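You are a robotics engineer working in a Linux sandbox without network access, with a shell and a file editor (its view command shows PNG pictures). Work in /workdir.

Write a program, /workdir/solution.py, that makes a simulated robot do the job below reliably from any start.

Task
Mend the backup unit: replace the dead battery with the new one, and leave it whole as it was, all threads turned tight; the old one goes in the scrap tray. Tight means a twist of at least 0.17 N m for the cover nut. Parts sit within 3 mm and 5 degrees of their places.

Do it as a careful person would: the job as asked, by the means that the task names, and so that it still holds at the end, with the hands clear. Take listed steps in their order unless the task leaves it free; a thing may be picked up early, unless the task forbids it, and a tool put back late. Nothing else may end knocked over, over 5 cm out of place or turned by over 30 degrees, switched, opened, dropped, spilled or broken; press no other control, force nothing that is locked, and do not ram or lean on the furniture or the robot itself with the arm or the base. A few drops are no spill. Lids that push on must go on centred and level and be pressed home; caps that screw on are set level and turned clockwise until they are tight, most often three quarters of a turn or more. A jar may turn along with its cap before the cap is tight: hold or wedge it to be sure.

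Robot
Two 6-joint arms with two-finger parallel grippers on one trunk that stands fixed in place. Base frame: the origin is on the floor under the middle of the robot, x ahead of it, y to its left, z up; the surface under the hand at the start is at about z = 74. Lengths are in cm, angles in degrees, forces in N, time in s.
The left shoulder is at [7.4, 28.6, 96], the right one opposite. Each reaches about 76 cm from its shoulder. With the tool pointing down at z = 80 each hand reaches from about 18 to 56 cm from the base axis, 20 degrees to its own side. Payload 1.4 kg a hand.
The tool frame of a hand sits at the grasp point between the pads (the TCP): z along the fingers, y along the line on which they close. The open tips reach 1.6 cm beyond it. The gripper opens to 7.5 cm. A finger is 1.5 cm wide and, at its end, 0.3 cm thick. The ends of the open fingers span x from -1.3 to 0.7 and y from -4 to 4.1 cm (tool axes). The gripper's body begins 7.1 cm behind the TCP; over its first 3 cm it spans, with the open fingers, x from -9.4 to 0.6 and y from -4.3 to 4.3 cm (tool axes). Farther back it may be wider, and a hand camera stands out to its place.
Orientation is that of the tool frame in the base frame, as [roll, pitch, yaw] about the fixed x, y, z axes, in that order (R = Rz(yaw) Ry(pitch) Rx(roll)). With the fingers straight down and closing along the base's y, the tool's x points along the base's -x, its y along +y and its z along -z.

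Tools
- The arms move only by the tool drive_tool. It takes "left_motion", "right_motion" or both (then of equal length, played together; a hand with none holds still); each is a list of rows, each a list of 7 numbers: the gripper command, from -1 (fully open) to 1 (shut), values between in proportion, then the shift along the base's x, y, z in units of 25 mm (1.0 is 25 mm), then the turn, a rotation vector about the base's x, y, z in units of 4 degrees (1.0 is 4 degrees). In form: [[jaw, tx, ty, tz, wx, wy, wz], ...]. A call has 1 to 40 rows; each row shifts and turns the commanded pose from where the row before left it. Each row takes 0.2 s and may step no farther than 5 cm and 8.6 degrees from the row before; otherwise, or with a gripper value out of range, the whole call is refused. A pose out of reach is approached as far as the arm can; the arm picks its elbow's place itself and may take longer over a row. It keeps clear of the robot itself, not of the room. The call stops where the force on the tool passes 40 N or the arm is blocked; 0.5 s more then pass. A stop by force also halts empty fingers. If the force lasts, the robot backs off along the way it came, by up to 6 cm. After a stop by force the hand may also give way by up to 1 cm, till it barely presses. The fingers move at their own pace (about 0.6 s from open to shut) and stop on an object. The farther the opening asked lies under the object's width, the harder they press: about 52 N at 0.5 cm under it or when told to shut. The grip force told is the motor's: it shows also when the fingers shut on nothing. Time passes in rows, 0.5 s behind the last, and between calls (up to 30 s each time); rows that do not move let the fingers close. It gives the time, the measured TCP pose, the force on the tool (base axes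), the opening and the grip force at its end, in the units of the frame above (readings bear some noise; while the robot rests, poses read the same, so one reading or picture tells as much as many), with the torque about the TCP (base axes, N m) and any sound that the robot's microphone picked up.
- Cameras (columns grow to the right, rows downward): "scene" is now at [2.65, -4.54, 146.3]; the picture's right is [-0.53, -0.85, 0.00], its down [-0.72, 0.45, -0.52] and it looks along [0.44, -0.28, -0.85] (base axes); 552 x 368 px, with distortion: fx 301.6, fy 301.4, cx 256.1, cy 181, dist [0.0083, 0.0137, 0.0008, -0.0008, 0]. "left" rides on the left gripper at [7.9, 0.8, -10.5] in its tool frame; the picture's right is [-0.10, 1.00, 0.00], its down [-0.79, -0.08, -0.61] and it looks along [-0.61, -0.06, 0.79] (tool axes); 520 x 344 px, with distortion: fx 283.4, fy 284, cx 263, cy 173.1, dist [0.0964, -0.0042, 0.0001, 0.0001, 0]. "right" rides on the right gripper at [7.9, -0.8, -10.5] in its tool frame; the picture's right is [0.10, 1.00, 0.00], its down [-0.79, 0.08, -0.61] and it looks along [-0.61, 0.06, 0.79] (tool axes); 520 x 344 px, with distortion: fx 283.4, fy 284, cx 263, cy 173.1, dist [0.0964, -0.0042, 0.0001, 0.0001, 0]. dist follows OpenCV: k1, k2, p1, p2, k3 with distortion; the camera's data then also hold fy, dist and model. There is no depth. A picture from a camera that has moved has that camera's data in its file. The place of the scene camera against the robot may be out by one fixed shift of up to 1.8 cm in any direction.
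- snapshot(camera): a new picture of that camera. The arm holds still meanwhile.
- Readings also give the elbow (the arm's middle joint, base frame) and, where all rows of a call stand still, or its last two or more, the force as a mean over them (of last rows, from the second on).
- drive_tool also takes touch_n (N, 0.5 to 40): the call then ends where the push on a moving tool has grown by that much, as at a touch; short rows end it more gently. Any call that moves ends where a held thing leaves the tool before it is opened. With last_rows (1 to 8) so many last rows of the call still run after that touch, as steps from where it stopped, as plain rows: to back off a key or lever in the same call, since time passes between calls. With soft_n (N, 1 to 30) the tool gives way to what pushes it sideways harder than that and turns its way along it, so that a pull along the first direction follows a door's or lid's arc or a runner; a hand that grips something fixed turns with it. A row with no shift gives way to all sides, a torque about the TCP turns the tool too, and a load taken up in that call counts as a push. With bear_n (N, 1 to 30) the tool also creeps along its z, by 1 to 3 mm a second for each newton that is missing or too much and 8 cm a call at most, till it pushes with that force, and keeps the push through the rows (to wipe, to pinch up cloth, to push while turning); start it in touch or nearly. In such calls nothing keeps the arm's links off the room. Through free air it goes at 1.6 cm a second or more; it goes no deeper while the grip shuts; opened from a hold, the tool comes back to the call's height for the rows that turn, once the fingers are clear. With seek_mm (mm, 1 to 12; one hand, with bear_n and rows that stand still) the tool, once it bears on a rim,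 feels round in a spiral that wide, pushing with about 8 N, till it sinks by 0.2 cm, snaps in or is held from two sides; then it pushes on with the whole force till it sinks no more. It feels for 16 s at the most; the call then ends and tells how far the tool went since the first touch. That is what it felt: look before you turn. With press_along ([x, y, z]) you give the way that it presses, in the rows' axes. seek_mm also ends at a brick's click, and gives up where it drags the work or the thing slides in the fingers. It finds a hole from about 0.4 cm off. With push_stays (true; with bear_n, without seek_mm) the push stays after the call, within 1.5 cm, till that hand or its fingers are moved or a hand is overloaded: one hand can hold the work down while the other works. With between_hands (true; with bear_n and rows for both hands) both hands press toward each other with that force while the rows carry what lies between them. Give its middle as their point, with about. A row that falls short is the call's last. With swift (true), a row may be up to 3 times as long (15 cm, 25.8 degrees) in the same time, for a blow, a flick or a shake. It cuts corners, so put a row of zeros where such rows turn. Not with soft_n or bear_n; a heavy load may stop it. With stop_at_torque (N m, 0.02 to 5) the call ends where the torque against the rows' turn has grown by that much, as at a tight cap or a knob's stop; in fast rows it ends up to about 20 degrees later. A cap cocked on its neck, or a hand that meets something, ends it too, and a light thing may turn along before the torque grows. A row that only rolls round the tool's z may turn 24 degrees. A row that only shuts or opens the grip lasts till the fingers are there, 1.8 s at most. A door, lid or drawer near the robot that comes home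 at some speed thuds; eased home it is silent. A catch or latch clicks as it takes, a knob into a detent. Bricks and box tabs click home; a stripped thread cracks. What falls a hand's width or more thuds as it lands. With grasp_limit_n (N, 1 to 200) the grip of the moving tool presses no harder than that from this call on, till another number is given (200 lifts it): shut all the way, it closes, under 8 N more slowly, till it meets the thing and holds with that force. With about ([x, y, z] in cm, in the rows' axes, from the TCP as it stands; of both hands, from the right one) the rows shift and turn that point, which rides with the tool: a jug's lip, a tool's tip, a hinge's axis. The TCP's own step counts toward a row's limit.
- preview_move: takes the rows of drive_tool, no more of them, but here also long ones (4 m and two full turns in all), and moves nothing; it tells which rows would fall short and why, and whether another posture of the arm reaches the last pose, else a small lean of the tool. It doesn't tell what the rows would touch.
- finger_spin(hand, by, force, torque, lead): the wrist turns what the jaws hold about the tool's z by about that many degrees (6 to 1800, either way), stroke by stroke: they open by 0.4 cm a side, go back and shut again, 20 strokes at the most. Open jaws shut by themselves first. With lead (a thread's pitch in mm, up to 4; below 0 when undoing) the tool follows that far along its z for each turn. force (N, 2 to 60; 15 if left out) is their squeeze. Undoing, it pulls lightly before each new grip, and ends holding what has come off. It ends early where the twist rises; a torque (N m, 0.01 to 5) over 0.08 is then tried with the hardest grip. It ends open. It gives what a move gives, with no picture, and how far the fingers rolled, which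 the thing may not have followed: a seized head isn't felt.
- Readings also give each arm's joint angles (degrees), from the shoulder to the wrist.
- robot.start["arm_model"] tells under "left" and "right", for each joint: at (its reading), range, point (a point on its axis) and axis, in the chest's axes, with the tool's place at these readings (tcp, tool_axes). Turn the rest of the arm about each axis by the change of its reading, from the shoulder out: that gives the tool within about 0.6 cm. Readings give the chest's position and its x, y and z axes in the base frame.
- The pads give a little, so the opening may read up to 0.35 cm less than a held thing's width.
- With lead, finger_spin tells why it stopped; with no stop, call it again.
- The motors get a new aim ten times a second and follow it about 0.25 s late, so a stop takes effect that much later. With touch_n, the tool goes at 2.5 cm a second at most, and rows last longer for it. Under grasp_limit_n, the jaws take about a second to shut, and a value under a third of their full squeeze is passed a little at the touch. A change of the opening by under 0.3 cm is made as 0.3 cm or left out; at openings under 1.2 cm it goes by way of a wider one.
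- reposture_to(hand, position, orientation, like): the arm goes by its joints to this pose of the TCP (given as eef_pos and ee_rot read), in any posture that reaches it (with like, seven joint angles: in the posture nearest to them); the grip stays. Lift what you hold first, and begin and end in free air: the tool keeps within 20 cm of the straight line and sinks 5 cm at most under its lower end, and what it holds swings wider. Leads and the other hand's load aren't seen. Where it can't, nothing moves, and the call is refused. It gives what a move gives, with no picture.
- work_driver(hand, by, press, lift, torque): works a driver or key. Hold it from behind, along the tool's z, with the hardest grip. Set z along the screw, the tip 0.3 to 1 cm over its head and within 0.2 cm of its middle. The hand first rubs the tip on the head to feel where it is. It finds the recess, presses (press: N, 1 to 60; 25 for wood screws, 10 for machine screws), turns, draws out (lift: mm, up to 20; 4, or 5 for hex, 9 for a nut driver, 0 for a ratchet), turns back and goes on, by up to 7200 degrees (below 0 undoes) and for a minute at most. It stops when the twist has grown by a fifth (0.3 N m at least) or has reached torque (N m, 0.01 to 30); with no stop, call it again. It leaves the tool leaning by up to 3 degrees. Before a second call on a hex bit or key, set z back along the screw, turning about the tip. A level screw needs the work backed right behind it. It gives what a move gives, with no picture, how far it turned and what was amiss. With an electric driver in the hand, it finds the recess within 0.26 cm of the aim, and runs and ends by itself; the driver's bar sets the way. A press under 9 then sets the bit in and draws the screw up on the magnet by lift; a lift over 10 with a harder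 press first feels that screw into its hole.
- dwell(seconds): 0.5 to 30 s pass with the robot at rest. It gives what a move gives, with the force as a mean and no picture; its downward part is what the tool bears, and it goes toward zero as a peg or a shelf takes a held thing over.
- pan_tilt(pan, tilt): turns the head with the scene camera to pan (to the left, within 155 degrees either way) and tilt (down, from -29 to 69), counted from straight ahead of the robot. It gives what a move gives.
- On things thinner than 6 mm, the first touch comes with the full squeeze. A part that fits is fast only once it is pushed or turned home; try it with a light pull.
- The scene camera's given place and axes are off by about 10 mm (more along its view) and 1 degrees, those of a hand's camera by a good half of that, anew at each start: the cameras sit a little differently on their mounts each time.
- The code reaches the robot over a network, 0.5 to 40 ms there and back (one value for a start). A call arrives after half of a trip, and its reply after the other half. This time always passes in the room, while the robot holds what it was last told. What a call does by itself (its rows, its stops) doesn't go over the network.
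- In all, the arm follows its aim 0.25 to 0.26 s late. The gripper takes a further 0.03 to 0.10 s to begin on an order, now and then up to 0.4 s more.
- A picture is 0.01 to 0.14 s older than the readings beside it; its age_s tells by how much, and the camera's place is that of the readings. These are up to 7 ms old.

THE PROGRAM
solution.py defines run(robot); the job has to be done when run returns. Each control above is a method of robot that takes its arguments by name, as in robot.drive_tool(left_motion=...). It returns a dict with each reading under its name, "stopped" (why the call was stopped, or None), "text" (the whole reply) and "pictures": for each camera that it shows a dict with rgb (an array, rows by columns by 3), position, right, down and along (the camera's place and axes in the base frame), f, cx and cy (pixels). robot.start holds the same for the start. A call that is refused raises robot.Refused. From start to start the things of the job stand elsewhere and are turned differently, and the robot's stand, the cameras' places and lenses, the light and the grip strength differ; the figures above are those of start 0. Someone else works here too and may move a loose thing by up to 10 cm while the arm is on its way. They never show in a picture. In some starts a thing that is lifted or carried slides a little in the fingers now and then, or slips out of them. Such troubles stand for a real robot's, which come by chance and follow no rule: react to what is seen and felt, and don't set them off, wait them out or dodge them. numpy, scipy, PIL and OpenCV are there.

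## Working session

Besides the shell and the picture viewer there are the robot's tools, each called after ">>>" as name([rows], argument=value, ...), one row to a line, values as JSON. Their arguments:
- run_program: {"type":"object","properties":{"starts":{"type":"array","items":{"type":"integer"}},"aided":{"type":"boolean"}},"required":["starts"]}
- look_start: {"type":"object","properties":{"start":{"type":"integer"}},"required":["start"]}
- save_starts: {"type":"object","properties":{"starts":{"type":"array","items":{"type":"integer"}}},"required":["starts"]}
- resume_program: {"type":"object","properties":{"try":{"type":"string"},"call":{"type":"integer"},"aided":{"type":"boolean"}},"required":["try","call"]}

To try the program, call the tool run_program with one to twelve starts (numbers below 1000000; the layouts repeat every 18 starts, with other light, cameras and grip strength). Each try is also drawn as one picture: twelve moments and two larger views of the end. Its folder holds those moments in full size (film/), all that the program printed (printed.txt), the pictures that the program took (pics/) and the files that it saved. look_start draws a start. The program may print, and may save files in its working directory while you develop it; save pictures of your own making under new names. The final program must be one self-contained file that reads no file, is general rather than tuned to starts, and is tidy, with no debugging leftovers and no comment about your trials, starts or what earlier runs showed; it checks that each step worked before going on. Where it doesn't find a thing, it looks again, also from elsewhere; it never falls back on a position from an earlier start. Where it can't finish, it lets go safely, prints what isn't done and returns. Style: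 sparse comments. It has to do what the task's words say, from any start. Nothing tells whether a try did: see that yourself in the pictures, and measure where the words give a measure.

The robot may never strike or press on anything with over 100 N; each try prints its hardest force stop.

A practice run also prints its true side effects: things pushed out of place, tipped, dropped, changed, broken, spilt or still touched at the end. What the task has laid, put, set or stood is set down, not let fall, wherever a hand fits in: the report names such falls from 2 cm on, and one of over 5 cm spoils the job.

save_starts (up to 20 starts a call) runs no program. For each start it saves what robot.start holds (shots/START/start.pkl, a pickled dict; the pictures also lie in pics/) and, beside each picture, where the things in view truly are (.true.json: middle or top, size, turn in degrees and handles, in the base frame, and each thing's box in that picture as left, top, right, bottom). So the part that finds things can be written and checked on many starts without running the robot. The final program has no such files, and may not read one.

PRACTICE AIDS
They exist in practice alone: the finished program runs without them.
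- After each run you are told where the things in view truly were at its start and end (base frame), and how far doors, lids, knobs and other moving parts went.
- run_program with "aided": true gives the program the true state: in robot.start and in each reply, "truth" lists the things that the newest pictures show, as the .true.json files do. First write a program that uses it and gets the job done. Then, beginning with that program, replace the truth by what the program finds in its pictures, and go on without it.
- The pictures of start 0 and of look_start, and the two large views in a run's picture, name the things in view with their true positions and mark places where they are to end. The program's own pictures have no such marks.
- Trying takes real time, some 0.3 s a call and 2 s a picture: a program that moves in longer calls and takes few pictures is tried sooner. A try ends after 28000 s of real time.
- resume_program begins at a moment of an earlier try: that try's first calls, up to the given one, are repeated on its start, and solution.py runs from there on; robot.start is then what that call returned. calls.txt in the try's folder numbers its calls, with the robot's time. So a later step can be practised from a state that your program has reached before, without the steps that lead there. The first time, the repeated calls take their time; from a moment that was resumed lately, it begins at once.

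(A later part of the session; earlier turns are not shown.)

```bash
cd /workdir; for d in runs/05[1-4]_*; do echo "## $d"; grep -E "push|STOPPED|TROUBLE|route new|SHORT" $d/log.txt | cut -c1-170; done
```

```text
## runs/051_start71
46 89 route new battery NONE
46 89 route new battery NONE
46 89 push right [66.08 -7.42 78.27] [ 63.65 -10.07  78.27] [ 28.  68.  70. -11. 107. -77.] expect [69.93 -9.91] 164.84
51 98 pushed 8.06 [ 0.04  0.11  0.11  0.27 -0.3   0.03] [-1.1  0.1  7.9]
52 100 pushed [3.63 0.69] [0.16 0.99] 1.18 [ 1.65  2.32  0.04  1.07 -0.34  1.16] [6.9 3.9 2.3]
54 102 pushed [3.46 0.65] [0.12 0.99] 1.21 [ 0.99  1.82  0.03  0.83 -0.17  1.18] [6.5 4.9 2.8]
56 104 pushed [3.42 0.66] [0.06 1.  ] 1.19 [ 0.38  1.35  0.    0.86 -0.27  1.42] [5.8 3.5 2.5]
58 106 pushed [3.38 0.66] [-0.11  0.99] 1.20 [ 0.04  1.06  0.    1.07 -0.21  1.6 ] [4.7 3.9 3.3]
60 108 pushed [3.35 0.64] [-0.31  0.95] 1.06 [-0.16  0.93 -0.02  1.14  0.03  1.74] [6.8 4.5 2.5]
62 110 STOPPED stopped in row 6 (right hand): the arm was blocked (hand on something outside); the commanded pose is now the measured one
62 110 pushed [3.34 0.64] [-0.48  0.88] 0.94 [ 0.41  1.2   0.59  1.73 -1.55  1.85] [ 0.7 -0.3 -0.3]
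64 113 pushed [3.19 0.43] [0.01 1.  ] 1.27 [ 0.07  0.92  0.05  1.01 -0.12  1.75] [3.9 3.8 2.6]
66 115 pushed [3.35 0.58] [-0.24  0.97] 0.92 [ 0.05  0.91  0.07  1.   -0.11  1.75] [4.4 2.8 2.3]
72 123 pushed to [69.85 -9.09] 161.73
72 123 route new battery r x3.0 yaw180 lean55 ->(48,-10,-90) c17.7 ; l x0.0 yaw-0 lean40 ->(50,19,-72) c17.7
90 150 route new battery l x0.0 yaw-0 lean40 ->(50,19,-72) c3.2
## runs/052_start57
46 86 route new battery NONE
46 86 route new battery NONE
46 86 push right [ 68.04 -16.69  78.27] [ 64.45 -16.39  78.27] [ 24.  68.  68.  -3. 120. -65.] expect [ 68.65 -13.74] -104.48
52 95 pushed 8.06 [-0.23  0.03 -0.25  0.17  0.61 -0.13] [-5.7 -1.7  9. ]
53 97 pushed [ 3.56 -1.02] [-0.17 -0.99] 0.84 [ 2.64 -0.28 -0.31  0.47  0.13  0.12] [5.8 1.7 5.4]
55 99 pushed [ 3.66 -1.09] [-0.12 -0.99] 0.77 [ 2.04 -0.2  -0.29  0.62 -0.38  0.05] [10.1  3.4  1.3]
57 101 pushed [ 3.55 -1.02] [-0.06 -1.  ] 0.83 [ 1.41 -0.2  -0.3   0.68 -0.05  0.12] [7.7 1.8 2.6]
59 103 pushed [ 3.52 -1.1 ] [-0.05 -1.  ] 0.75 [ 0.96 -0.16 -0.25  0.83 -0.25  0.15] [10.1  4.1  0.8]
61 104 pushed [ 3.5  -1.17] [-0.03 -1.  ] 0.68 [ 0.47 -0.1  -0.27  0.58 -0.05  0.17] [9.3 3.  2.7]
63 106 pushed [ 3.49 -1.25] [-0.03 -1.  ] 0.48 [ 0.07 -0.13 -0.27  0.65  0.11  0.32] [7.7 1.9 3.1]
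69 113 pushed to [ 69.38 -14.18] -101.98
69 113 route new battery NONE
69 113 route new battery NONE
69 113 push right [ 65.44 -16.57  78.27] [ 62.1  -15.22  78.27] [ 26.  66.  69.   1. 127. -57.] expect [ 67.1  -13.53] -121.72
74 121 pushed 8.06 [-0.38 -0.09 -0.31 -0.3   0.77 -0.33] [-8.9 -4.1  9.8]
75 123 pushed [ 3.78 -1.14] [-0.24 -0.97] 0.74 [ 2.46 -1.33 -0.31  0.65 -0.52  0.05] [7.9 3.9 3.6]
77 125 pushed [ 3.76 -1.  ] [-0.24 -0.97] 0.89 [ 1.9  -1.18 -0.3   0.6  -0.13  0.28] [7.5 2.1 3. ]
79 126 pushed [ 3.74 -1.07] [-0.25 -0.97] 0.82 [ 1.45 -1.07 -0.3   0.57  0.14  0.27] [7.  1.1 3.9]
81 128 pushed [ 3.71 -1.14] [-0.29 -0.96] 0.76 [ 1.04 -0.99 -0.34  0.6   0.11  0.43] [6.3 1.1 4.6]
83 130 pushed [ 3.69 -1.19] [-0.37 -0.93] 0.74 [ 0.75 -0.82 -0.34  0.64 -0.14 -0.05] [ 4.7 -0.4  3.9]
85 132 pushed [ 3.68 -1.22] [-0.41 -0.91] 0.72 [ 0.31 -0.67 -0.27  0.68 -0.01 -0.08] [9.7 3.5 1.7]
87 134 pushed [ 3.67 -1.25] [-0.63 -0.78] 0.74 [ 0.13 -0.6  -0.28  0.42  0.19 -0.3 ] [ 0.6 -2.7  4.9]
89 135 pushed [ 3.67 -1.28] [-0.77 -0.63] 0.61 [ 0.13 -0.59 -0.27  0.49  0.19 -0.38] [ 0.9 -2.5  4.2]
95 142 pushed to [ 67.81 -14.31] -116.89
95 142 route new battery r x3.0 yaw180 lean48 ->(46,-4,-90) c15.5 ; l x0.0 yaw-0 lean20 ->(50,17,-73) c15.5
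110 164 route new battery l x0.0 yaw-0 lean20 ->(50,17,-73) c2.7
## runs/053_start61
49 93 route new battery NONE
49 93 route new battery NONE
49 93 push left [68.81 14.61 78.74] [66.66 11.72 78.74] [ 6. 69. 59. 10. 75. 75.] expect [72.68  9.57] -26.99
54 102 pushed 8.06 [-0.19  0.12 -0.08 -0.14  0.69  0.01] [-7.8  1.2  9.1]
55 104 pushed [-3.82 -0.85] [ 0.23 -0.97] 1.03 [ 1.75  2.89 -0.18  0.4  -0.76  1.12] [8.2 0.4 3. ]
57 105 pushed [-3.85 -1.02] [ 0.28 -0.96] 0.87 [ 1.62  2.83 -0.16  0.41 -0.63  1.05] [ 6.6 -0.3  4.4]
59 107 pushed [-3.9 -1.1] [ 0.3  -0.96] 0.80 [ 1.5   2.81 -0.19  0.51 -0.53  0.92] [-0.7  0.7  5.2]
61 109 pushed [-3.94 -1.18] [ 0.32 -0.95] 0.72 [ 1.48  2.79 -0.12  0.57 -0.36  0.91] [2.7 0.7 3.3]
63 111 pushed [-3.98 -1.24] [ 0.32 -0.95] 0.66 [ 1.22  2.8  -0.21  0.56 -0.51  0.9 ] [1.8 0.5 4.5]
65 112 pushed [-4.12 -1.42] [ 0.4  -0.92] 0.49 [ 1.23  2.8  -0.19  0.59 -0.56  0.86] [ 0.9 -0.1  4.3]
67 114 pushed [-4.12 -1.44] [ 0.4  -0.92] 0.47 [ 1.24  2.79 -0.16  0.62 -0.6   0.88] [ 2.3 -0.9  4.5]
69 115 pushed [-4.12 -1.45] [ 0.4  -0.92] 0.46 [ 1.24  2.79 -0.16  0.65 -0.61  0.85] [-2.3  0.2  8.2]
75 123 pushed to [74.57 11.16] -46.94
75 123 route new battery NONE
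75 123 route new battery NONE
75 123 push left [69.1  14.48 78.74] [66.94 11.6  78.74] [ 6. 70. 57. 11. 75. 75.] expect [72.96  9.42] -27.19
81 132 pushed 8.06 [-0.33  0.13 -0.05 -0.07  0.67 -0.41] [-9.1  1.   9.3]
82 134 pushed [-3.91 -0.97] [ 0.27 -0.96] 0.92 [ 1.72  2.92 -0.11  0.64 -0.39  1.12] [11.7 -0.5  2.7]
84 136 pushed [-3.79 -0.88] [ 0.28 -0.96] 1.02 [ 1.57  2.87 -0.16  0.43 -0.61  1.25] [6.6 0.2 5.4]
86 138 pushed [-3.85 -1.03] [ 0.31 -0.95] 0.88 [ 1.52  2.85 -0.06  0.55 -0.36  1.13] [ 8.2 -0.1  1.7]
88 139 pushed [-3.87 -1.1 ] [ 0.32 -0.95] 0.81 [ 1.38  2.83 -0.15  0.68 -0.31  1.11] [6.4 0.7 3.8]
90 141 pushed [-3.95 -1.19] [ 0.36 -0.93] 0.73 [ 1.33  2.81 -0.14  0.68 -0.27  1.08] [ 9.4 -0.1  3.6]
92 143 pushed [-3.97 -1.26] [ 0.37 -0.93] 0.66 [ 1.25  2.78 -0.14  0.67 -0.37  1.06] [6.3 0.7 4.4]
94 144 pushed [-4.   -1.32] [ 0.39 -0.92] 0.60 [ 1.23  2.79 -0.09  0.72 -0.31  1.02] [-0.6 -0.3  2.9]
96 146 pushed [-4.04 -1.34] [ 0.39 -0.92] 0.58 [ 1.21  2.79 -0.17  0.71 -0.43  1.01] [0.5 0.6 9.1]
102 154 pushed to [74.6  11.15] -46.87
102 154 route new battery NONE
102 154 route new battery NONE
102 154 push left [69.12 14.46 78.74] [66.96 11.58 78.74] [ 6. 70. 57. 11. 75. 75.] expect [72.99  9.41] -27.12
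107 162 pushed 8.06 [-0.19  0.18 -0.08  0.21  0.61 -0.09] [-7.   0.9  9.4]
108 164 pushed [-3.85 -0.82] [ 0.24 -0.97] 1.07 [ 1.79  2.95 -0.14  0.58 -0.54  1.17] [12.3  0.1  2.6]
110 166 pushed [-3.78 -0.83] [ 0.27 -0.96] 1.07 [ 1.41  2.83 -0.23  0.43 -0.11  1.24] [1.2 0.6 5. ]
112 168 pushed [-3.95 -1.13] [ 0.35 -0.94] 0.79 [ 1.31  2.84 -0.18  0.58 -0.16  1.15] [7.2 0.4 5. ]
114 169 pushed [-4.02 -1.21] [ 0.37 -0.93] 0.72 [ 1.24  2.84 -0.17  0.62 -0.24  1.09] [5.2 0.3 4.7]
116 171 pushed [-4.08 -1.3 ] [ 0.39 -0.92] 0.62 [ 1.25  2.85 -0.13  0.72 -0.25  1.05] [ 4.8 -0.6  3.5]
118 173 pushed [-4.08 -1.31] [ 0.4  -0.92] 0.61 [ 1.21  2.86 -0.14  0.83 -0.01  1.08] [3.7 0.5 4.3]
120 174 pushed [-4.09 -1.33] [ 0.41 -0.91] 0.60 [ 1.2   2.86 -0.18  0.85 -0.44  1.01] [ 4.8 -0.6  4.7]
122 176 pushed [-4.11 -1.35] [ 0.41 -0.91] 0.58 [ 1.19  2.86 -0.15  0.91 -0.34  0.95] [-1.2  0.5  3.7]
128 184 pushed to [74.54 11.14] -46.82
128 184 route new battery NONE
128 184 route new battery NONE
128 184 push left [69.07 14.45 78.74] [66.91 11.57 78.74] [ 6. 70. 57. 11. 75. 76.] expect [72.93  9.4 ] -27.08
133 192 pushed 8.06 [-0.18  0.09 -0.16  0.08  0.45 -0.55] [-12.5   1.7   9.6]
134 194 pushed [-3.77 -0.89] [ 0.23 -0.97] 0.99 [ 1.83  2.89 -0.18  0.67 -0.46  0.96] [6.8 0.6 3.9]
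136 196 pushed [-3.8  -0.95] [ 0.25 -0.97] 0.94 [ 1.48  2.84 -0.23  0.5  -0.07  1.11] [-0.5  0.7  4.6]
138 197 pushed [-3.98 -1.16] [ 0.33 -0.94] 0.75 [ 1.31  2.84 -0.16  0.53 -0.08  1.06] [7.1 0.1 3.4]
140 199 pushed [-4.11 -1.32] [ 0.38 -0.92] 0.60 [ 1.26  2.85 -0.15  0.65 -0.32  0.91] [ 6.9 -0.7  3.8]
142 201 pushed [-4.16 -1.38] [ 0.4  -0.92] 0.54 [ 1.25  2.85 -0.11  0.72 -0.17  0.85] [1.  0.7 2.8]
144 202 pushed [-4.17 -1.39] [ 0.4  -0.92] 0.53 [ 1.24  2.85 -0.11  0.75 -0.13  0.86] [3.5 0.2 4.1]
146 204 pushed [-4.18 -1.41] [ 0.4  -0.92] 0.51 [ 1.19  2.85 -0.16  0.68 -0.13  0.94] [ 5.2 -0.1  4.3]
148 205 pushed [-4.18 -1.42] [ 0.42 -0.91] 0.50 [ 1.19  2.85 -0.16  0.68 -0.13  0.94] [ 3.6 -1.   3.9]
154 213 pushed to [74.71 11.05] -47.25
154 213 route new battery NONE
154 213 route new battery NONE
154 213 push left [69.26 14.4  78.74] [67.08 11.53 78.74] [ 6. 71. 55. 11. 75. 75.] expect [73.09  9.32] -27.51
159 221 pushed 8.06 [-0.18  0.03 -0.11 -0.12 -0.04 -0.25] [-2.9  1.5  8.6]
160 223 pushed [-3.74 -0.92] [ 0.22 -0.98] 0.96 [ 1.87  2.89 -0.18  0.65 -0.49  1.16] [8.8 1.1 5.2]
162 225 pushed [-3.73 -0.82] [ 0.25 -0.97] 1.07 [ 1.71  2.84 -0.18  0.49 -0.59  1.25] [8.  0.4 3.5]
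164 227 pushed [-3.76 -0.93] [ 0.27 -0.96] 0.97 [ 1.46  2.79 -0.17  0.53 -0.31  1.18] [8.1 0.  3.6]
166 229 pushed [-3.92 -1.19] [ 0.34 -0.94] 0.72 [ 1.46  2.8  -0.13  0.6  -0.38  1.1 ] [1.1 0.6 3.3]
168 230 pushed [-3.95 -1.22] [ 0.33 -0.94] 0.68 [ 1.42  2.8  -0.12  0.67 -0.35  1.11] [4.5 1.2 4. ]
170 232 pushed [-3.95 -1.21] [ 0.34 -0.94] 0.70 [ 1.36  2.77 -0.13  0.8  -0.3   1.08] [3.8 0.6 2.7]
172 234 pushed [-3.96 -1.22] [ 0.35 -0.94] 0.69 [ 1.28  2.78 -0.13  0.87 -0.35  1.1 ] [5.9 0.  4.4]
174 236 pushed [-4.02 -1.29] [ 0.38 -0.93] 0.63 [ 1.22  2.79 -0.14  0.88 -0.33  1.1 ] [2.8 0.  4.1]
180 243 pushed to [74.71 11.1 ] -47.10
180 243 route new battery NONE
180 243 route new battery NONE
180 243 push left [69.25 14.43 78.74] [67.07 11.56 78.74] [ 6. 70. 56. 11. 75. 75.] expect [73.09  9.36] -27.36
185 252 pushed 8.06 [-0.24  0.12 -0.05 -0.04  0.6  -0.36] [-9.1  1.4  8.9]
186 254 pushed [-3.85 -0.91] [ 0.25 -0.97] 0.98 [ 1.73  2.91 -0.19  0.5  -0.5   0.91] [0.4 1.9 5.5]
188 255 pushed [-3.86 -1.01] [ 0.29 -0.96] 0.89 [ 1.39  2.89 -0.13  0.39 -0.15  1.02] [6.3 0.5 3.8]
190 257 pushed [-4.08 -1.24] [ 0.37 -0.93] 0.68 [ 1.2   2.92 -0.16  0.46 -0.02  1.07] [ 4.9 -0.3  3.6]
192 259 pushed [-4.17 -1.32] [ 0.42 -0.91] 0.62 [ 1.11  2.94 -0.16  0.49 -0.36  0.99] [ 8.7 -0.7  4.2]
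194 260 pushed [-4.24 -1.4 ] [ 0.45 -0.89] 0.54 [ 1.1   2.94 -0.12  0.74 -0.37  0.73] [-0.3  0.4  4.1]
196 262 pushed [-4.26 -1.42] [ 0.45 -0.9 ] 0.52 [ 1.11  2.93 -0.1   0.66 -0.23  0.84] [-0.7  1.1  8. ]
198 264 pushed [-4.27 -1.45] [ 0.45 -0.89] 0.48 [ 1.07  2.89 -0.13  0.59  0.15  0.73] [-3.7  0.   8.9]
200 265 pushed [-4.28 -1.46] [ 0.46 -0.89] 0.47 [ 1.07  2.89 -0.17  0.55 -0.14  0.73] [ 3.9 -0.1  3.8]
206 272 pushed to [74.79 11.01] -47.32
206 272 route new battery NONE
206 272 route new battery NONE
206 272 push left [69.34 14.36 78.74] [67.16 11.5  78.74] [ 6. 71. 55. 12. 75. 75.] expect [73.16  9.28] -27.57
211 281 pushed 8.06 [-0.06  0.18 -0.06  0.26  0.1  -0.15] [0.2 1.4 8.9]
212 283 pushed [-3.77 -0.74] [ 0.22 -0.98] 1.15 [ 1.74  2.97 -0.13  0.74 -0.63  1.43] [7.4 0.2 2.7]
214 285 pushed [-3.97 -0.85] [ 0.29 -0.96] 1.05 [ 1.41  2.99 -0.23  0.65 -0.1   1.58] [-3.1  1.6  5.5]
216 287 pushed [-4.19 -1.11] [ 0.38 -0.92] 0.83 [ 1.23  2.99 -0.11  0.63 -0.23  1.48] [ 5.8 -0.5  3.3]
218 288 pushed [-4.31 -1.24] [ 0.42 -0.91] 0.70 [ 1.2   2.96 -0.14  0.69 -0.26  1.21] [-4.3  1.3  8.3]
220 290 pushed [-4.32 -1.27] [ 0.43 -0.9 ] 0.67 [ 1.21  2.96 -0.16  0.71 -0.29  1.18] [-3.3  1.4  8.5]
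222 292 pushed [-4.31 -1.28] [ 0.42 -0.91] 0.66 [ 1.21  2.96 -0.16  0.72 -0.3   1.14] [-1.5  1.5  8. ]
224 294 pushed [-4.31 -1.29] [ 0.43 -0.9 ] 0.65 [ 1.23  2.94 -0.11  0.67 -0.36  1.09] [2.4 0.3 7.4]
226 295 pushed [-4.29 -1.25] [ 0.41 -0.91] 0.69 [ 1.24  2.93 -0.1   0.7  -0.4   1.  ] [-0.5  1.5  7.4]
232 303 pushed to [74.91 10.94] -47.28
232 303 route new battery NONE
232 303 route new battery NONE
232 303 push left [69.46 14.29 78.74] [67.28 11.42 78.74] [ 6. 71. 54. 12. 75. 75.] expect [73.29  9.21] -27.53
237 311 pushed 8.06 [-0.29  0.07 -0.09  0.07  0.57 -0.29] [-13.    0.5   9.5]
238 313 pushed [-3.84 -0.97] [ 0.25 -0.97] 0.92 [ 1.78  2.93 -0.13  0.69 -0.36  1.07] [8.2 0.5 2.9]
240 315 pushed [-3.8 -0.9] [ 0.27 -0.96] 1.00 [ 1.62  2.92 -0.15  0.48 -0.62  1.24] [4.9 0.7 3.4]
242 317 pushed [-3.89 -0.99] [ 0.31 -0.95] 0.91 [ 1.57  2.92 -0.07  0.63 -0.58  1.04] [11.1 -0.1  0.5]
244 319 pushed [-3.92 -1.07] [ 0.32 -0.95] 0.84 [ 1.46  2.91 -0.1   0.65 -0.41  1.02] [ 7.4 -0.1  3.3]
246 320 pushed [-4.01 -1.17] [ 0.35 -0.94] 0.74 [ 1.38  2.91 -0.15  0.55 -0.29  1.14] [6.2 0.1 3.7]
248 322 pushed [-4.04 -1.23] [ 0.38 -0.93] 0.69 [ 1.37  2.92 -0.14  0.56 -0.2   1.14] [-0.9  0.9  3.7]
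250 324 pushed [-4.06 -1.25] [ 0.38 -0.93] 0.67 [ 1.37  2.89 -0.09  0.73 -0.28  0.98] [3.3 0.2 2.8]
252 326 pushed [-4.06 -1.23] [ 0.37 -0.93] 0.69 [ 1.24  2.9  -0.15  0.68 -0.38  1.03] [ 7.5 -1.1  4.9]
258 333 pushed to [74.92 10.91] -47.36
258 333 route new battery NONE
258 333 route new battery NONE
258 333 push left [69.48 14.27 78.74] [67.29 11.41 78.74] [ 6. 71. 54. 12. 75. 75.] expect [73.29  9.18] -27.61
263 342 pushed 8.06 [-0.25  0.16 -0.08  0.11  0.8   0.18] [-3.5  0.1  9.5]
264 344 pushed [-3.89 -0.86] [ 0.25 -0.97] 1.03 [ 1.89  3.02 -0.14  0.8  -0.41  1.17] [10.9  0.9  4.6]
266 346 pushed [-3.85 -0.76] [ 0.26 -0.97] 1.14 [ 1.79  2.96 -0.16  0.56 -0.63  1.33] [ 8.4 -0.3  4.6]
268 347 pushed [-3.85 -0.83] [ 0.27 -0.96] 1.07 [ 1.66  2.94 -0.14  0.52 -0.43  1.37] [4.7 1.5 3.8]
270 349 pushed [-3.95 -0.93] [ 0.3  -0.95] 0.98 [ 1.52  2.94 -0.15  0.59 -0.3   1.22] [8.7 0.4 2.8]
272 351 pushed [-4.04 -1.06] [ 0.34 -0.94] 0.86 [ 1.43  2.96 -0.15  0.65 -0.26  1.16] [7.5 0.1 4.5]
274 353 pushed [-4.1  -1.16] [ 0.36 -0.93] 0.76 [ 1.43  2.95 -0.12  0.7  -0.32  1.09] [3.8 0.3 3.7]
276 355 pushed [-4.1  -1.18] [ 0.36 -0.93] 0.75 [ 1.43  2.94 -0.12  0.7  -0.32  1.09] [4.6 0.  3.5]
278 356 pushed [-4.11 -1.19] [ 0.37 -0.93] 0.73 [ 1.38  2.94 -0.14  0.81 -0.27  1.12] [ 5.5 -0.3  3.6]
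284 364 pushed to [74.84 10.77] -47.50
284 364 route new battery NONE
284 364 route new battery NONE
284 364 push left [69.4  14.14 78.74] [67.21 11.28 78.74] [ 7. 71. 54. 12. 75. 75.] expect [73.21  9.05] -27.76
289 373 pushed 8.06 [-0.21  0.22 -0.07  0.42  0.66 -0.03] [-3.4  0.5  9.9]
290 375 pushed [-3.9  -0.81] [ 0.25 -0.97] 1.09 [ 1.77  3.01 -0.14  0.7  -0.44  1.07] [7.9 0.2 3.1]
292 377 pushed [-3.84 -0.79] [ 0.29 -0.96] 1.12 [ 1.6   2.92 -0.18  0.46 -0.64  1.21] [3.2 1.9 4.3]
294 379 pushed [-3.91 -0.89] [ 0.31 -0.95] 1.03 [ 1.48  2.9  -0.11  0.48 -0.37  1.28] [5.5 0.  3.5]
296 381 pushed [-3.99 -1.02] [ 0.34 -0.94] 0.91 [ 1.42  2.91 -0.14  0.57 -0.13  1.31] [7.8 0.8 2.6]
298 383 pushed [-4.01 -1.03] [ 0.36 -0.93] 0.90 [ 1.39  2.89 -0.18  0.63 -0.14  1.29] [6.1 0.2 3.6]
300 385 pushed [-3.99 -1.02] [ 0.36 -0.93] 0.91 [ 1.35  2.89 -0.19  0.84 -0.2   1.41] [3.1 0.6 4. ]
302 387 pushed [-3.99 -1.02] [ 0.37 -0.93] 0.92 [ 1.28  2.89 -0.19  0.84 -0.22  1.4 ] [3.7 0.6 3.4]
304 388 pushed [-4.02 -1.03] [ 0.39 -0.92] 0.91 [ 1.3   2.91 -0.16  0.88 -0.35  1.43] [9.6 0.1 4.8]
310 396 pushed to [74.83 10.77] -47.18
310 396 route new battery NONE
310 396 route new battery NONE
310 396 push left [69.38 14.11 78.74] [67.2  11.25 78.74] [ 7. 71. 55. 12. 75. 75.] expect [73.21  9.04] -27.43
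315 405 pushed 8.06 [-0.1   0.21 -0.07  0.34  0.08 -0.03] [-4.4  0.5 10. ]
316 407 pushed [-3.82 -0.74] [ 0.23 -0.97] 1.15 [ 1.84  3.   -0.11  0.85 -0.58  1.31] [7.7 1.1 3.2]
318 409 pushed [-3.83 -0.8 ] [ 0.27 -0.96] 1.10 [ 1.6   2.99 -0.09  0.64 -0.3   1.54] [11.9  0.1  2.9]
< truncated lines 183-213 >
...5 -0.26  1.37] [-5.5 -0.1  5. ]
382 482 pushed [-3.91 -1.23] [ 0.37 -0.93] 0.69 [ 1.37  2.84 -0.13  1.19 -0.33  1.41] [3.7 0.2 4.6]
388 490 pushed to [74.93 10.67] -46.73
388 490 route new battery NONE
388 490 route new battery NONE
388 490 push left [69.45 13.96 78.74] [67.3  11.08 78.74] [ 7. 71. 54. 12. 76. 76.] expect [73.33  8.92] -26.98
393 499 pushed 8.06 [-0.12  0.06 -0.15  0.07 -0.26 -0.25] [-11.    0.2  10. ]
394 501 pushed [-3.73 -0.86] [ 0.21 -0.98] 1.02 [ 1.89  2.98 -0.1   0.66 -0.53  1.13] [11.7  0.3  1.5]
396 503 pushed [-3.7  -0.69] [ 0.24 -0.97] 1.21 [ 1.6   2.81 -0.12  0.57 -0.34  1.35] [7.5 0.8 3.4]
398 505 pushed [-3.78 -0.95] [ 0.29 -0.96] 0.96 [ 1.4   2.81 -0.11  0.67 -0.28  1.23] [ 6.5 -0.3  3.3]
400 507 pushed [-3.9  -1.13] [ 0.34 -0.94] 0.78 [ 1.29  2.8  -0.13  0.76 -0.27  1.13] [ 7.1 -0.7  4.4]
402 509 pushed [-3.94 -1.21] [ 0.37 -0.93] 0.71 [ 1.28  2.8  -0.12  0.79 -0.28  1.09] [-2.1 -0.5  4.7]
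404 510 pushed [-3.96 -1.24] [ 0.37 -0.93] 0.68 [ 1.26  2.78 -0.1   0.88 -0.21  1.11] [ 3.2 -0.2  2.7]
406 512 pushed [-3.96 -1.26] [ 0.38 -0.93] 0.67 [ 1.25  2.78 -0.11  0.96 -0.38  1.15] [ 9.2 -0.5  2.8]
408 514 pushed [-3.96 -1.27] [ 0.38 -0.92] 0.65 [ 1.24  2.78 -0.16  0.97 -0.37  1.14] [-2.   1.1  8.3]
414 522 pushed to [74.86 10.63] -46.74
414 522 TROUBLE the new battery is out of reach
414 522 route new battery NONE
414 522 route new battery NONE
414 522 push left [69.38 13.93 78.74] [67.22 11.04 78.74] [ 7. 71. 55. 12. 76. 76.] expect [73.25  8.88] -27.00
419 530 pushed 8.06 [-0.21  0.18 -0.08  0.49  0.61 -0.11] [-6.8  2.4 10. ]
420 532 pushed [-3.87 -0.84] [ 0.25 -0.97] 1.06 [ 1.78  3.   -0.15  0.69 -0.82  1.37] [11.8 -0.7  3.3]
422 534 pushed [-3.79 -0.82] [ 0.27 -0.96] 1.09 [ 1.74  2.95 -0.14  0.69 -0.79  1.33] [5.8 0.7 4.1]
424 536 pushed [-3.8  -0.84] [ 0.27 -0.96] 1.06 [ 1.61  2.92 -0.11  0.66 -0.62  1.34] [5.5 0.6 4.3]
426 538 pushed [-3.84 -0.92] [ 0.3  -0.95] 0.99 [ 1.5   2.87 -0.16  0.64 -0.44  1.34] [6.1 0.7 5.1]
428 540 pushed [-3.87 -0.98] [ 0.32 -0.95] 0.94 [ 1.38  2.89 -0.17  0.77 -0.34  1.21] [-1.2  1.2  4.4]
430 542 pushed [-3.94 -1.09] [ 0.35 -0.94] 0.84 [ 1.25  2.86 -0.2   0.74 -0.31  1.02] [1.1 1.4 5.3]
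432 544 pushed [-4.01 -1.28] [ 0.39 -0.92] 0.65 [ 1.25  2.86 -0.16  0.73 -0.36  1.02] [1.1 1.  4.5]
434 545 pushed [-4.02 -1.28] [ 0.39 -0.92] 0.64 [ 1.24  2.84 -0.11  0.76 -0.2   0.99] [0.7 0.  4.4]
440 553 pushed to [74.9  10.62] -46.73
440 553 route new battery NONE
440 553 route new battery NONE
440 553 push left [69.42 13.92 78.74] [67.27 11.03 78.74] [ 7. 71. 55. 12. 76. 76.] expect [73.3   8.87] -26.99
445 562 pushed 8.06 [-0.18  0.18 -0.05  0.18  0.76  0.11] [-1.7  0.4  9.6]
446 564 pushed [-3.85 -0.8 ] [ 0.24 -0.97] 1.09 [ 1.89  2.97 -0.14  0.93 -0.51  1.27] [8.6 0.  4. ]
448 566 pushed [-3.72 -0.74] [ 0.24 -0.97] 1.16 [ 1.67  2.86 -0.16  0.63 -0.53  1.47] [6.7 1.  4.4]
450 568 pushed [-3.77 -0.91] [ 0.27 -0.96] 0.99 [ 1.46  2.81 -0.12  0.83 -0.23  1.26] [2.9 0.6 4.4]
452 570 pushed [-3.88 -1.11] [ 0.32 -0.95] 0.79 [ 1.41  2.82 -0.17  0.89 -0.24  1.29] [6.3 0.4 3.7]
454 571 pushed [-3.86 -1.11] [ 0.34 -0.94] 0.81 [ 1.37  2.8  -0.19  1.13 -0.37  1.4 ] [ 4.6 -0.3  4.8]
456 573 pushed [-3.87 -1.11] [ 0.34 -0.94] 0.81 [ 1.39  2.8  -0.16  1.24 -0.45  1.39] [ 5.1 -0.4  4. ]
458 575 pushed [-3.87 -1.09] [ 0.34 -0.94] 0.82 [ 1.3   2.78 -0.15  1.04 -0.47  1.66] [ 8.8 -1.3  3.3]
460 577 pushed [-3.93 -1.16] [ 0.36 -0.93] 0.76 [ 1.33  2.66 -0.19  0.88 -0.53  1.17] [-6.1  0.7  9.1]
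466 584 pushed to [74.78 10.6 ] -46.56
466 584 route new battery NONE
466 584 route new battery NONE
466 584 push left [69.29 13.88 78.74] [67.15 10.99 78.74] [ 7. 70. 56. 11. 76. 76.] expect [73.18  8.85] -26.82
471 593 pushed 8.06 [-0.31  0.15 -0.07  0.24  0.64 -0.13] [-4.9 -0.6  9.9]
472 595 pushed [-3.92 -0.93] [ 0.27 -0.96] 0.97 [ 1.63  2.89 -0.14  0.79 -0.41  1.09] [6.7 0.3 3.4]
474 597 pushed [-3.78 -0.98] [ 0.29 -0.96] 0.92 [ 1.42  2.82 -0.14  0.56 -0.34  1.25] [6.5 1.4 3.5]
476 599 pushed [-3.86 -1.13] [ 0.33 -0.94] 0.78 [ 1.41  2.81 -0.11  0.6  -0.3   1.24] [2.1 1.  2.3]
478 601 pushed [-3.87 -1.15] [ 0.33 -0.94] 0.76 [ 1.28  2.79 -0.16  0.76 -0.34  1.16] [ 4.6 -0.5  3.7]
480 602 pushed [-3.9  -1.24] [ 0.37 -0.93] 0.68 [ 1.31  2.8  -0.13  0.93 -0.41  1.28] [3.6 0.5 3.2]
482 604 pushed [-3.9  -1.24] [ 0.36 -0.93] 0.67 [ 1.29  2.75 -0.12  0.97 -0.38  1.2 ] [-5.   1.8  9. ]
484 606 pushed [-3.95 -1.29] [ 0.37 -0.93] 0.62 [ 1.27  2.68 -0.16  0.84 -0.33  0.94] [-4.5  1.2  7.2]
486 608 pushed [-3.91 -1.28] [ 0.36 -0.93] 0.63 [ 1.3   2.67 -0.13  0.83 -0.38  0.95] [4.2 1.  2.9]
492 616 pushed to [74.82 10.59] -46.37
492 616 route new battery NONE
492 616 route new battery NONE
492 616 push left [69.32 13.86 78.74] [67.19 10.96 78.74] [ 7. 70. 56. 11. 76. 76.] expect [73.23  8.84] -26.63
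498 625 pushed 8.06 [-0.25  0.07 -0.06 -0.13  0.6  -0.48] [-7.6  0.4  9.9]
499 627 pushed [-3.81 -0.95] [ 0.24 -0.97] 0.94 [ 1.69  2.77 -0.11  0.64 -0.59  0.72] [ 7.9 -0.4  5. ]
501 629 pushed [-3.68 -1.03] [ 0.25 -0.97] 0.86 [ 1.44  2.7  -0.13  0.45 -0.21  0.91] [3.5 1.7 4.4]
503 630 pushed [-3.78 -1.17] [ 0.31 -0.95] 0.73 [ 1.3   2.7  -0.13  0.51 -0.1   1.19] [7.5 0.1 3.9]
505 632 pushed [-3.86 -1.24] [ 0.34 -0.94] 0.67 [ 1.24  2.69 -0.16  0.8  -0.26  1.12] [4.  0.5 4.4]
507 634 pushed [-3.87 -1.31] [ 0.37 -0.93] 0.61 [ 1.2   2.7  -0.12  0.84 -0.29  1.11] [6.2 1.2 3.3]
509 635 pushed [-3.9  -1.34] [ 0.37 -0.93] 0.57 [ 1.19  2.69 -0.13  0.9  -0.3   1.1 ] [2.5 0.7 3.7]
511 637 pushed [-3.9  -1.34] [ 0.37 -0.93] 0.57 [ 1.19  2.69 -0.13  0.99 -0.32  1.12] [3.1 0.6 4.3]
513 638 pushed [-3.9  -1.33] [ 0.37 -0.93] 0.58 [ 1.21  2.69 -0.14  0.99 -0.34  1.09] [-7.1  2.   9.3]
519 646 pushed to [74.78 10.57] -46.12
519 646 route new battery NONE
519 646 route new battery NONE
519 646 push left [69.26 13.81 78.74] [66.27 11.81 78.74] [ 7. 70. 56. 11. 76. 77.] expect [72.27  9.57] -28.74
525 656 pushed 8.06 [-0.22  0.16 -0.1   0.17  0.08 -0.41] [-7.9  0.8  9.9]
526 658 pushed [-3.86 -0.87] [-0.1 -1. ] 0.98 [ 2.28  2.09 -0.12  0.76 -0.39  0.81] [8.  0.1 3.5]
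528 660 pushed [-3.95 -1.04] [-0.03 -1.  ] 0.82 [ 1.91  2.04 -0.18  0.44 -0.63  1.02] [-2.5  1.5  4.4]
530 662 pushed [-4.18 -1.35] [ 0.05 -1.  ] 0.50 [ 1.88  2.04 -0.11  0.65 -0.58  0.81] [ 6.9 -0.2  3.4]
536 670 pushed to [74.71 10.57] -46.20
536 670 route new battery NONE
536 670 route new battery NONE
536 670 push left [69.2  13.81 78.74] [66.21 11.81 78.74] [ 7. 70. 56. 11. 76. 77.] expect [72.21  9.57] -28.82
541 678 pushed 8.06 [-0.2   0.14 -0.13  0.48  0.38 -0.16] [-3.2 -0.3  9.2]
542 680 pushed [-3.84 -0.86] [-0.11 -0.99] 1.00 [ 2.25  2.05 -0.19  0.58 -0.49  0.68] [8.  1.4 3.6]
544 682 pushed [-3.96 -1.08] [-0.04 -1.  ] 0.77 [ 1.89  1.98 -0.17  0.36 -0.58  0.81] [ 6.5 -0.6  3.6]
546 684 pushed [-4.18 -1.37] [ 0.04 -1.  ] 0.48 [ 1.85  1.99 -0.18  0.57 -0.49  0.61] [ 5.  -0.3  3. ]
552 692 pushed to [74.76 10.6 ] -46.14
552 692 route new battery NONE
552 692 route new battery NONE
552 692 push left [69.24 13.84 78.74] [66.26 11.84 78.74] [ 7. 70. 56. 11. 76. 77.] expect [72.26  9.6 ] -28.76
557 700 pushed 8.06 [-0.26  0.12 -0.09  0.14  0.35 -0.15] [-8.2  1.2  9.3]
558 702 pushed [-3.86 -0.91] [-0.11 -0.99] 0.95 [ 2.36  2.01 -0.15  0.56 -0.39  0.83] [5.3 1.5 3.8]
560 704 pushed [-3.84 -1.09] [-0.06 -1.  ] 0.76 [ 2.05  2.01 -0.22  0.44 -0.69  0.8 ] [-1.1  1.3  5.5]
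562 706 pushed [-3.99 -1.3 ] [ 0.01 -1.  ] 0.55 [ 1.9   2.   -0.09  0.45 -0.57  0.77] [11.3 -0.6  1.6]
568 714 pushed to [74.69 10.57] -46.03
568 714 route new battery NONE
568 714 route new battery NONE
568 714 push left [69.17 13.8  78.74] [66.19 11.78 78.74] [ 7. 70. 57. 10. 77. 77.] expect [72.19  9.56] -28.64
573 722 pushed 8.06 [-0.2   0.07 -0.08  0.21  0.31 -0.24] [-2.9 -0.3  9.7]
574 725 pushed [-3.79 -0.91] [-0.12 -0.99] 0.95 [ 2.36  2.02 -0.09  0.66 -0.52  0.88] [ 7.9 -0.3  3.4]
576 726 pushed [-3.86 -1.03] [-0.07 -1.  ] 0.82 [ 2.11  1.95 -0.13  0.3  -0.82  1.17] [7.9 0.3 3.7]
578 728 pushed [-4.   -1.23] [-0.03 -1.  ] 0.62 [ 1.96  1.96 -0.11  0.53 -0.51  0.96] [1.2 0.9 4.1]
580 730 pushed [-4.1  -1.38] [ 0.02 -1.  ] 0.47 [ 1.83  1.97 -0.09  0.64 -0.19  0.9 ] [ 1.  -0.8  3.8]
586 738 pushed to [74.71 10.6 ] -45.97
586 738 route new battery NONE
586 738 route new battery NONE
586 738 push left [69.19 13.82 78.74] [66.2  11.81 78.74] [ 7. 70. 57. 10. 77. 77.] expect [72.21  9.59] -28.58
591 746 pushed 8.06 [-0.18  0.08 -0.05  0.22  0.38 -0.34] [-1.5  0.2  8.5]
592 748 pushed [-3.77 -0.89] [-0.13 -0.99] 0.97 [ 2.4   2.   -0.1   0.59 -0.43  0.63] [8.3 0.1 3.3]
594 750 pushed [-3.79 -1.06] [-0.08 -1.  ] 0.80 [ 2.1   1.93 -0.12  0.48 -0.48  0.72] [ 7.6 -1.4  3.6]
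596 752 pushed [-3.93 -1.26] [-0.03 -1.  ] 0.59 [ 1.87  1.9  -0.13  0.49 -0.16  0.84] [ 4.  -0.3  4. ]
602 760 pushed to [74.69 10.58] -45.93
602 760 route new battery NONE
602 760 route new battery NONE
602 760 push left [69.17 13.8  78.74] [66.18 11.78 78.74] [ 7. 70. 57. 10. 77. 77.] expect [72.2   9.56] -28.55
607 768 pushed 8.06 [-0.29  0.11 -0.07  0.28  0.8  -0.25] [-3.9  0.9 10.5]
608 770 pushed [-3.87 -0.94] [-0.1  -0.99] 0.91 [ 2.44  2.06 -0.12  0.69 -0.7   0.81] [8.  0.4 4.7]
610 772 pushed [-3.81 -1.  ] [-0.08 -1.  ] 0.85 [ 2.2   2.04 -0.17  0.6  -0.53  0.89] [ 7.  -0.4  4.3]
612 774 pushed [-3.92 -1.18] [-0.02 -1.  ] 0.67 [ 1.93  2.03 -0.15  0.6  -0.2   0.89] [ 5.9 -0.8  4.2]
614 775 pushed [-4.09 -1.38] [ 0.04 -1.  ] 0.48 [ 1.85  2.04 -0.15  0.66 -0.33  0.81] [ 1.8 -0.6  4.5]
620 783 pushed to [74.66 10.59] -45.82
620 783 route new battery NONE
620 783 route new battery NONE
620 783 push left [69.13 13.8  78.74] [67.02 10.88 78.74] [ 7. 70. 57. 10. 77. 77.] expect [73.08  8.82] -26.07
625 792 pushed 8.06 [-0.26  0.13 -0.12  0.27  0.58 -0.28] [-6.5  0.6 10.3]
626 794 pushed [-3.86 -0.91] [ 0.25 -0.97] 0.98 [ 1.74  2.96 -0.17  0.75 -0.33  0.89] [6.7 0.8 4.6]
628 796 pushed [-3.72 -0.83] [ 0.26 -0.97] 1.07 [ 1.72  2.92 -0.16  0.63 -0.5   1.41] [7.3 1.2 4.2]
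630 798 pushed [-3.72 -0.82] [ 0.26 -0.97] 1.08 [ 1.58  2.86 -0.19  0.81 -0.31  1.56] [6.  0.6 4.1]
632 799 pushed [-3.75 -0.88] [ 0.28 -0.96] 1.03 [ 1.57  2.83 -0.15  0.93 -0.57  1.63] [11.8 -0.1  3.2]
634 801 pushed [-3.74 -0.87] [ 0.28 -0.96] 1.03 [ 1.51  2.8  -0.19  1.05 -0.56  1.68] [2.9 0.2 3. ]
636 803 pushed [-3.76 -0.97] [ 0.29 -0.96] 0.93 [ 1.52  2.81 -0.16  1.18 -0.48  1.71] [1.  1.  3.6]
638 805 pushed [-3.77 -0.99] [ 0.29 -0.96] 0.91 [ 1.5   2.81 -0.14  1.22 -0.33  1.7 ] [ 3.  -0.1  3.7]
640 807 pushed [-3.78 -1.  ] [ 0.29 -0.96] 0.91 [ 1.47  2.79 -0.1   1.34 -0.21  1.7 ] [9.8 0.2 2.3]
646 815 pushed to [74.68 10.62] -45.58
646 815 route new battery NONE
646 815 route new battery NONE
646 815 push left [69.14 13.81 78.74] [66.17 11.77 78.74] [ 7. 70. 57. 10. 77. 77.] expect [72.19  9.59] -28.19
651 824 pushed 8.06 [-0.23  0.12 -0.1   0.04  0.49 -0.02] [-2.3  1.6  9.2]
652 826 pushed [-3.84 -0.88] [-0.11 -0.99] 0.98 [ 2.44  2.08 -0.18  0.41 -0.5   0.88] [6.9 0.4 4.9]
654 828 pushed [-3.8  -0.92] [-0.08 -1.  ] 0.93 [ 2.16  2.03 -0.17  0.36 -0.75  0.99] [6.9 0.6 4. ]
656 829 pushed [-3.97 -1.11] [-0.03 -1.  ] 0.74 [ 1.89  2.01 -0.15  0.55 -0.44  1.03] [5.8 0.8 3.9]
658 831 pushed [-4.17 -1.36] [ 0.04 -1.  ] 0.49 [ 1.84  2.03 -0.13  0.64 -0.4   1.06] [ 7.6 -0.6  3.4]
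664 839 pushed to [74.64 10.65] -45.57
664 839 route new battery NONE
664 839 route new battery NONE
664 839 push left [69.09 13.84 78.74] [67.   10.91 78.74] [ 7. 69. 58. 10. 77. 77.] expect [73.06  8.88] -25.82
669 848 pushed 8.06 [-0.1   0.1  -0.1   0.25  0.28 -0.13] [-6.9  1.5 10.6]
670 850 pushed [-3.74 -0.8 ] [ 0.21 -0.98] 1.08 [ 1.87  2.93 -0.14  0.72 -0.33  0.89] [5.  0.6 5.3]
672 852 pushed [-3.54 -0.76] [ 0.22 -0.98] 1.12 [ 1.67  2.79 -0.15  0.44 -0.7   1.26] [8.3 1.6 3.8]
674 853 pushed [-3.62 -0.93] [ 0.24 -0.97] 0.96 [ 1.6   2.8  -0.14  0.51 -0.52  1.23] [5.9 0.8 3.5]
676 855 pushed [-3.65 -1.  ] [ 0.26 -0.97] 0.89 [ 1.48  2.77 -0.13  0.62 -0.41  1.21] [8.8 0.  3.7]
678 857 pushed [-3.71 -1.12] [ 0.29 -0.96] 0.78 [ 1.36  2.77 -0.19  0.74  0.02  1.14] [-1.  -0.3  4.1]
680 859 pushed [-3.71 -1.13] [ 0.33 -0.95] 0.78 [ 1.38  2.75 -0.15  0.78 -0.55  1.21] [ 7.6 -0.8  3.8]
682 860 pushed [-3.75 -1.16] [ 0.32 -0.95] 0.74 [ 1.28  2.77 -0.1   0.86 -0.32  1.19] [0.6 0.9 3.5]
684 862 pushed [-3.85 -1.23] [ 0.34 -0.94] 0.68 [ 1.22  2.78 -0.11  1.06 -0.01  1.24] [6.4 0.3 4.9]
690 870 pushed to [74.43 10.71] -45.40
690 870 route new battery NONE
690 870 route new battery NONE
690 870 push left [70.01 15.   78.74] [67.05 12.96 78.74] [ 6. 72. 53. 12. 76. 76.] expect [72.44  9.5 ] -25.39
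696 879 pushed 8.06 [ 0.07  0.05  0.2  -0.05 -0.51 -0.09] [-0.6  0.3  8.9]
697 883 pushed [-3.58  0.88] [-0.17 -0.98] 2.78 [ 1.45  1.53 -0.22  0.94 -1.03  2.15] [7.  0.4 3. ]
699 886 pushed [-3.97 -0.06] [ 0.01 -1.  ] 1.79 [ 0.72  1.4  -0.24  1.12 -0.61  2.15] [7.4 0.6 3.2]
701 888 pushed [-4.17 -0.37] [ 0.27 -0.96] 1.55 [ 0.52  1.31 -0.25  1.38 -0.77  2.22] [7.3 0.7 3.9]
703 890 pushed [-4.21 -0.38] [ 0.34 -0.94] 1.41 [ 0.49  1.29 -0.22  1.54 -0.54  2.22] [0.6 1.8 4. ]
705 892 pushed [-4.21 -0.37] [ 0.35 -0.94] 1.38 [ 0.51  1.32 -0.16  1.74 -0.41  2.3 ] [6.2 0.  3.2]
707 894 pushed [-4.21 -0.36] [ 0.34 -0.94] 1.42 [ 0.46  1.3  -0.26  1.92 -0.39  2.33] [3.2 1.2 7.8]
709 896 pushed [-4.21 -0.36] [ 0.36 -0.93] 1.38 [ 0.5   1.22 -0.16  1.42 -0.28  2.5 ] [2.2 1.4 7.7]
711 899 pushed [-4.22 -0.38] [ 0.32 -0.95] 1.32 [ 0.47  1.19 -0.2   1.34 -0.25  2.41] [-1.2  2.1  8.6]
717 906 pushed to [73.89 10.72] -41.21
717 906 TROUBLE the new battery is out of reach
717 906 route new battery l x-3.0 yaw-0 lean55 ->(52,40,45) c16.2 ; l x0.0 yaw-0 lean20 ->(47,10,-72) c16.2
735 934 route new battery l x0.0 yaw-0 lean20 ->(47,10,-72) c1.9
## runs/054_start70
44 80 route new battery NONE
44 80 route new battery NONE
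44 80 push left [60.9  -1.52 78.27] [57.6  -2.96 78.27] [19. 70. 65. -3. 60. 66.] expect [61.7  -7.72] -56.73
52 96 pushed 8.06 [-0.18  0.17 -0.24  0.24  0.2  -0.33] [-10.2   4.2  10.8]
53 98 pushed [-3.8  -0.94] [ 0.24 -0.97] 0.94 [ 2.86  1.57 -0.28  0.95 -0.72  1.62] [ 7.4 -1.6  2.6]
55 100 pushed [-3.74 -0.88] [ 0.27 -0.96] 1.02 [ 2.65  1.59 -0.3   0.63 -1.06  1.75] [ 7.2 -1.7  3.4]
57 102 pushed [-3.73 -0.87] [ 0.29 -0.96] 1.04 [ 2.23  1.68 -0.28  0.89 -0.62  1.77] [3.1 0.2 4.5]
59 104 pushed [-3.75 -0.89] [ 0.37 -0.93] 1.06 [ 1.98  1.75 -0.28  1.08 -0.49  1.86] [ 6.  -2.4  3.6]
61 106 pushed [-3.74 -0.86] [ 0.43 -0.9 ] 1.13 [ 1.94  1.76 -0.29  1.04 -1.35  2.09] [ 4.3 -1.2  3.5]
63 107 pushed [-3.75 -0.86] [ 0.44 -0.9 ] 1.14 [ 1.91  1.75 -0.24  1.15 -0.85  2.33] [1.2 0.6 3.7]
65 109 pushed [-3.77 -0.9 ] [ 0.44 -0.9 ] 1.10 [ 1.9   1.76 -0.24  1.33 -0.79  2.3 ] [-2.5  0.8  4.7]
67 111 pushed [-3.77 -0.9 ] [ 0.44 -0.9 ] 1.10 [ 1.92  1.75 -0.24  1.5  -0.82  2.11] [-2.7  0.7  8.6]
74 125 pushed to [63.28 -6.65] -73.02
74 125 route new battery l x-1.5 yaw-0 lean60 ->(46,5,45) c19.2 ; l x0.0 yaw180 lean10 ->(47,32,-122) c19.2
90 159 route new battery l x0.0 yaw180 lean10 ->(47,32,-122) c2.7
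```

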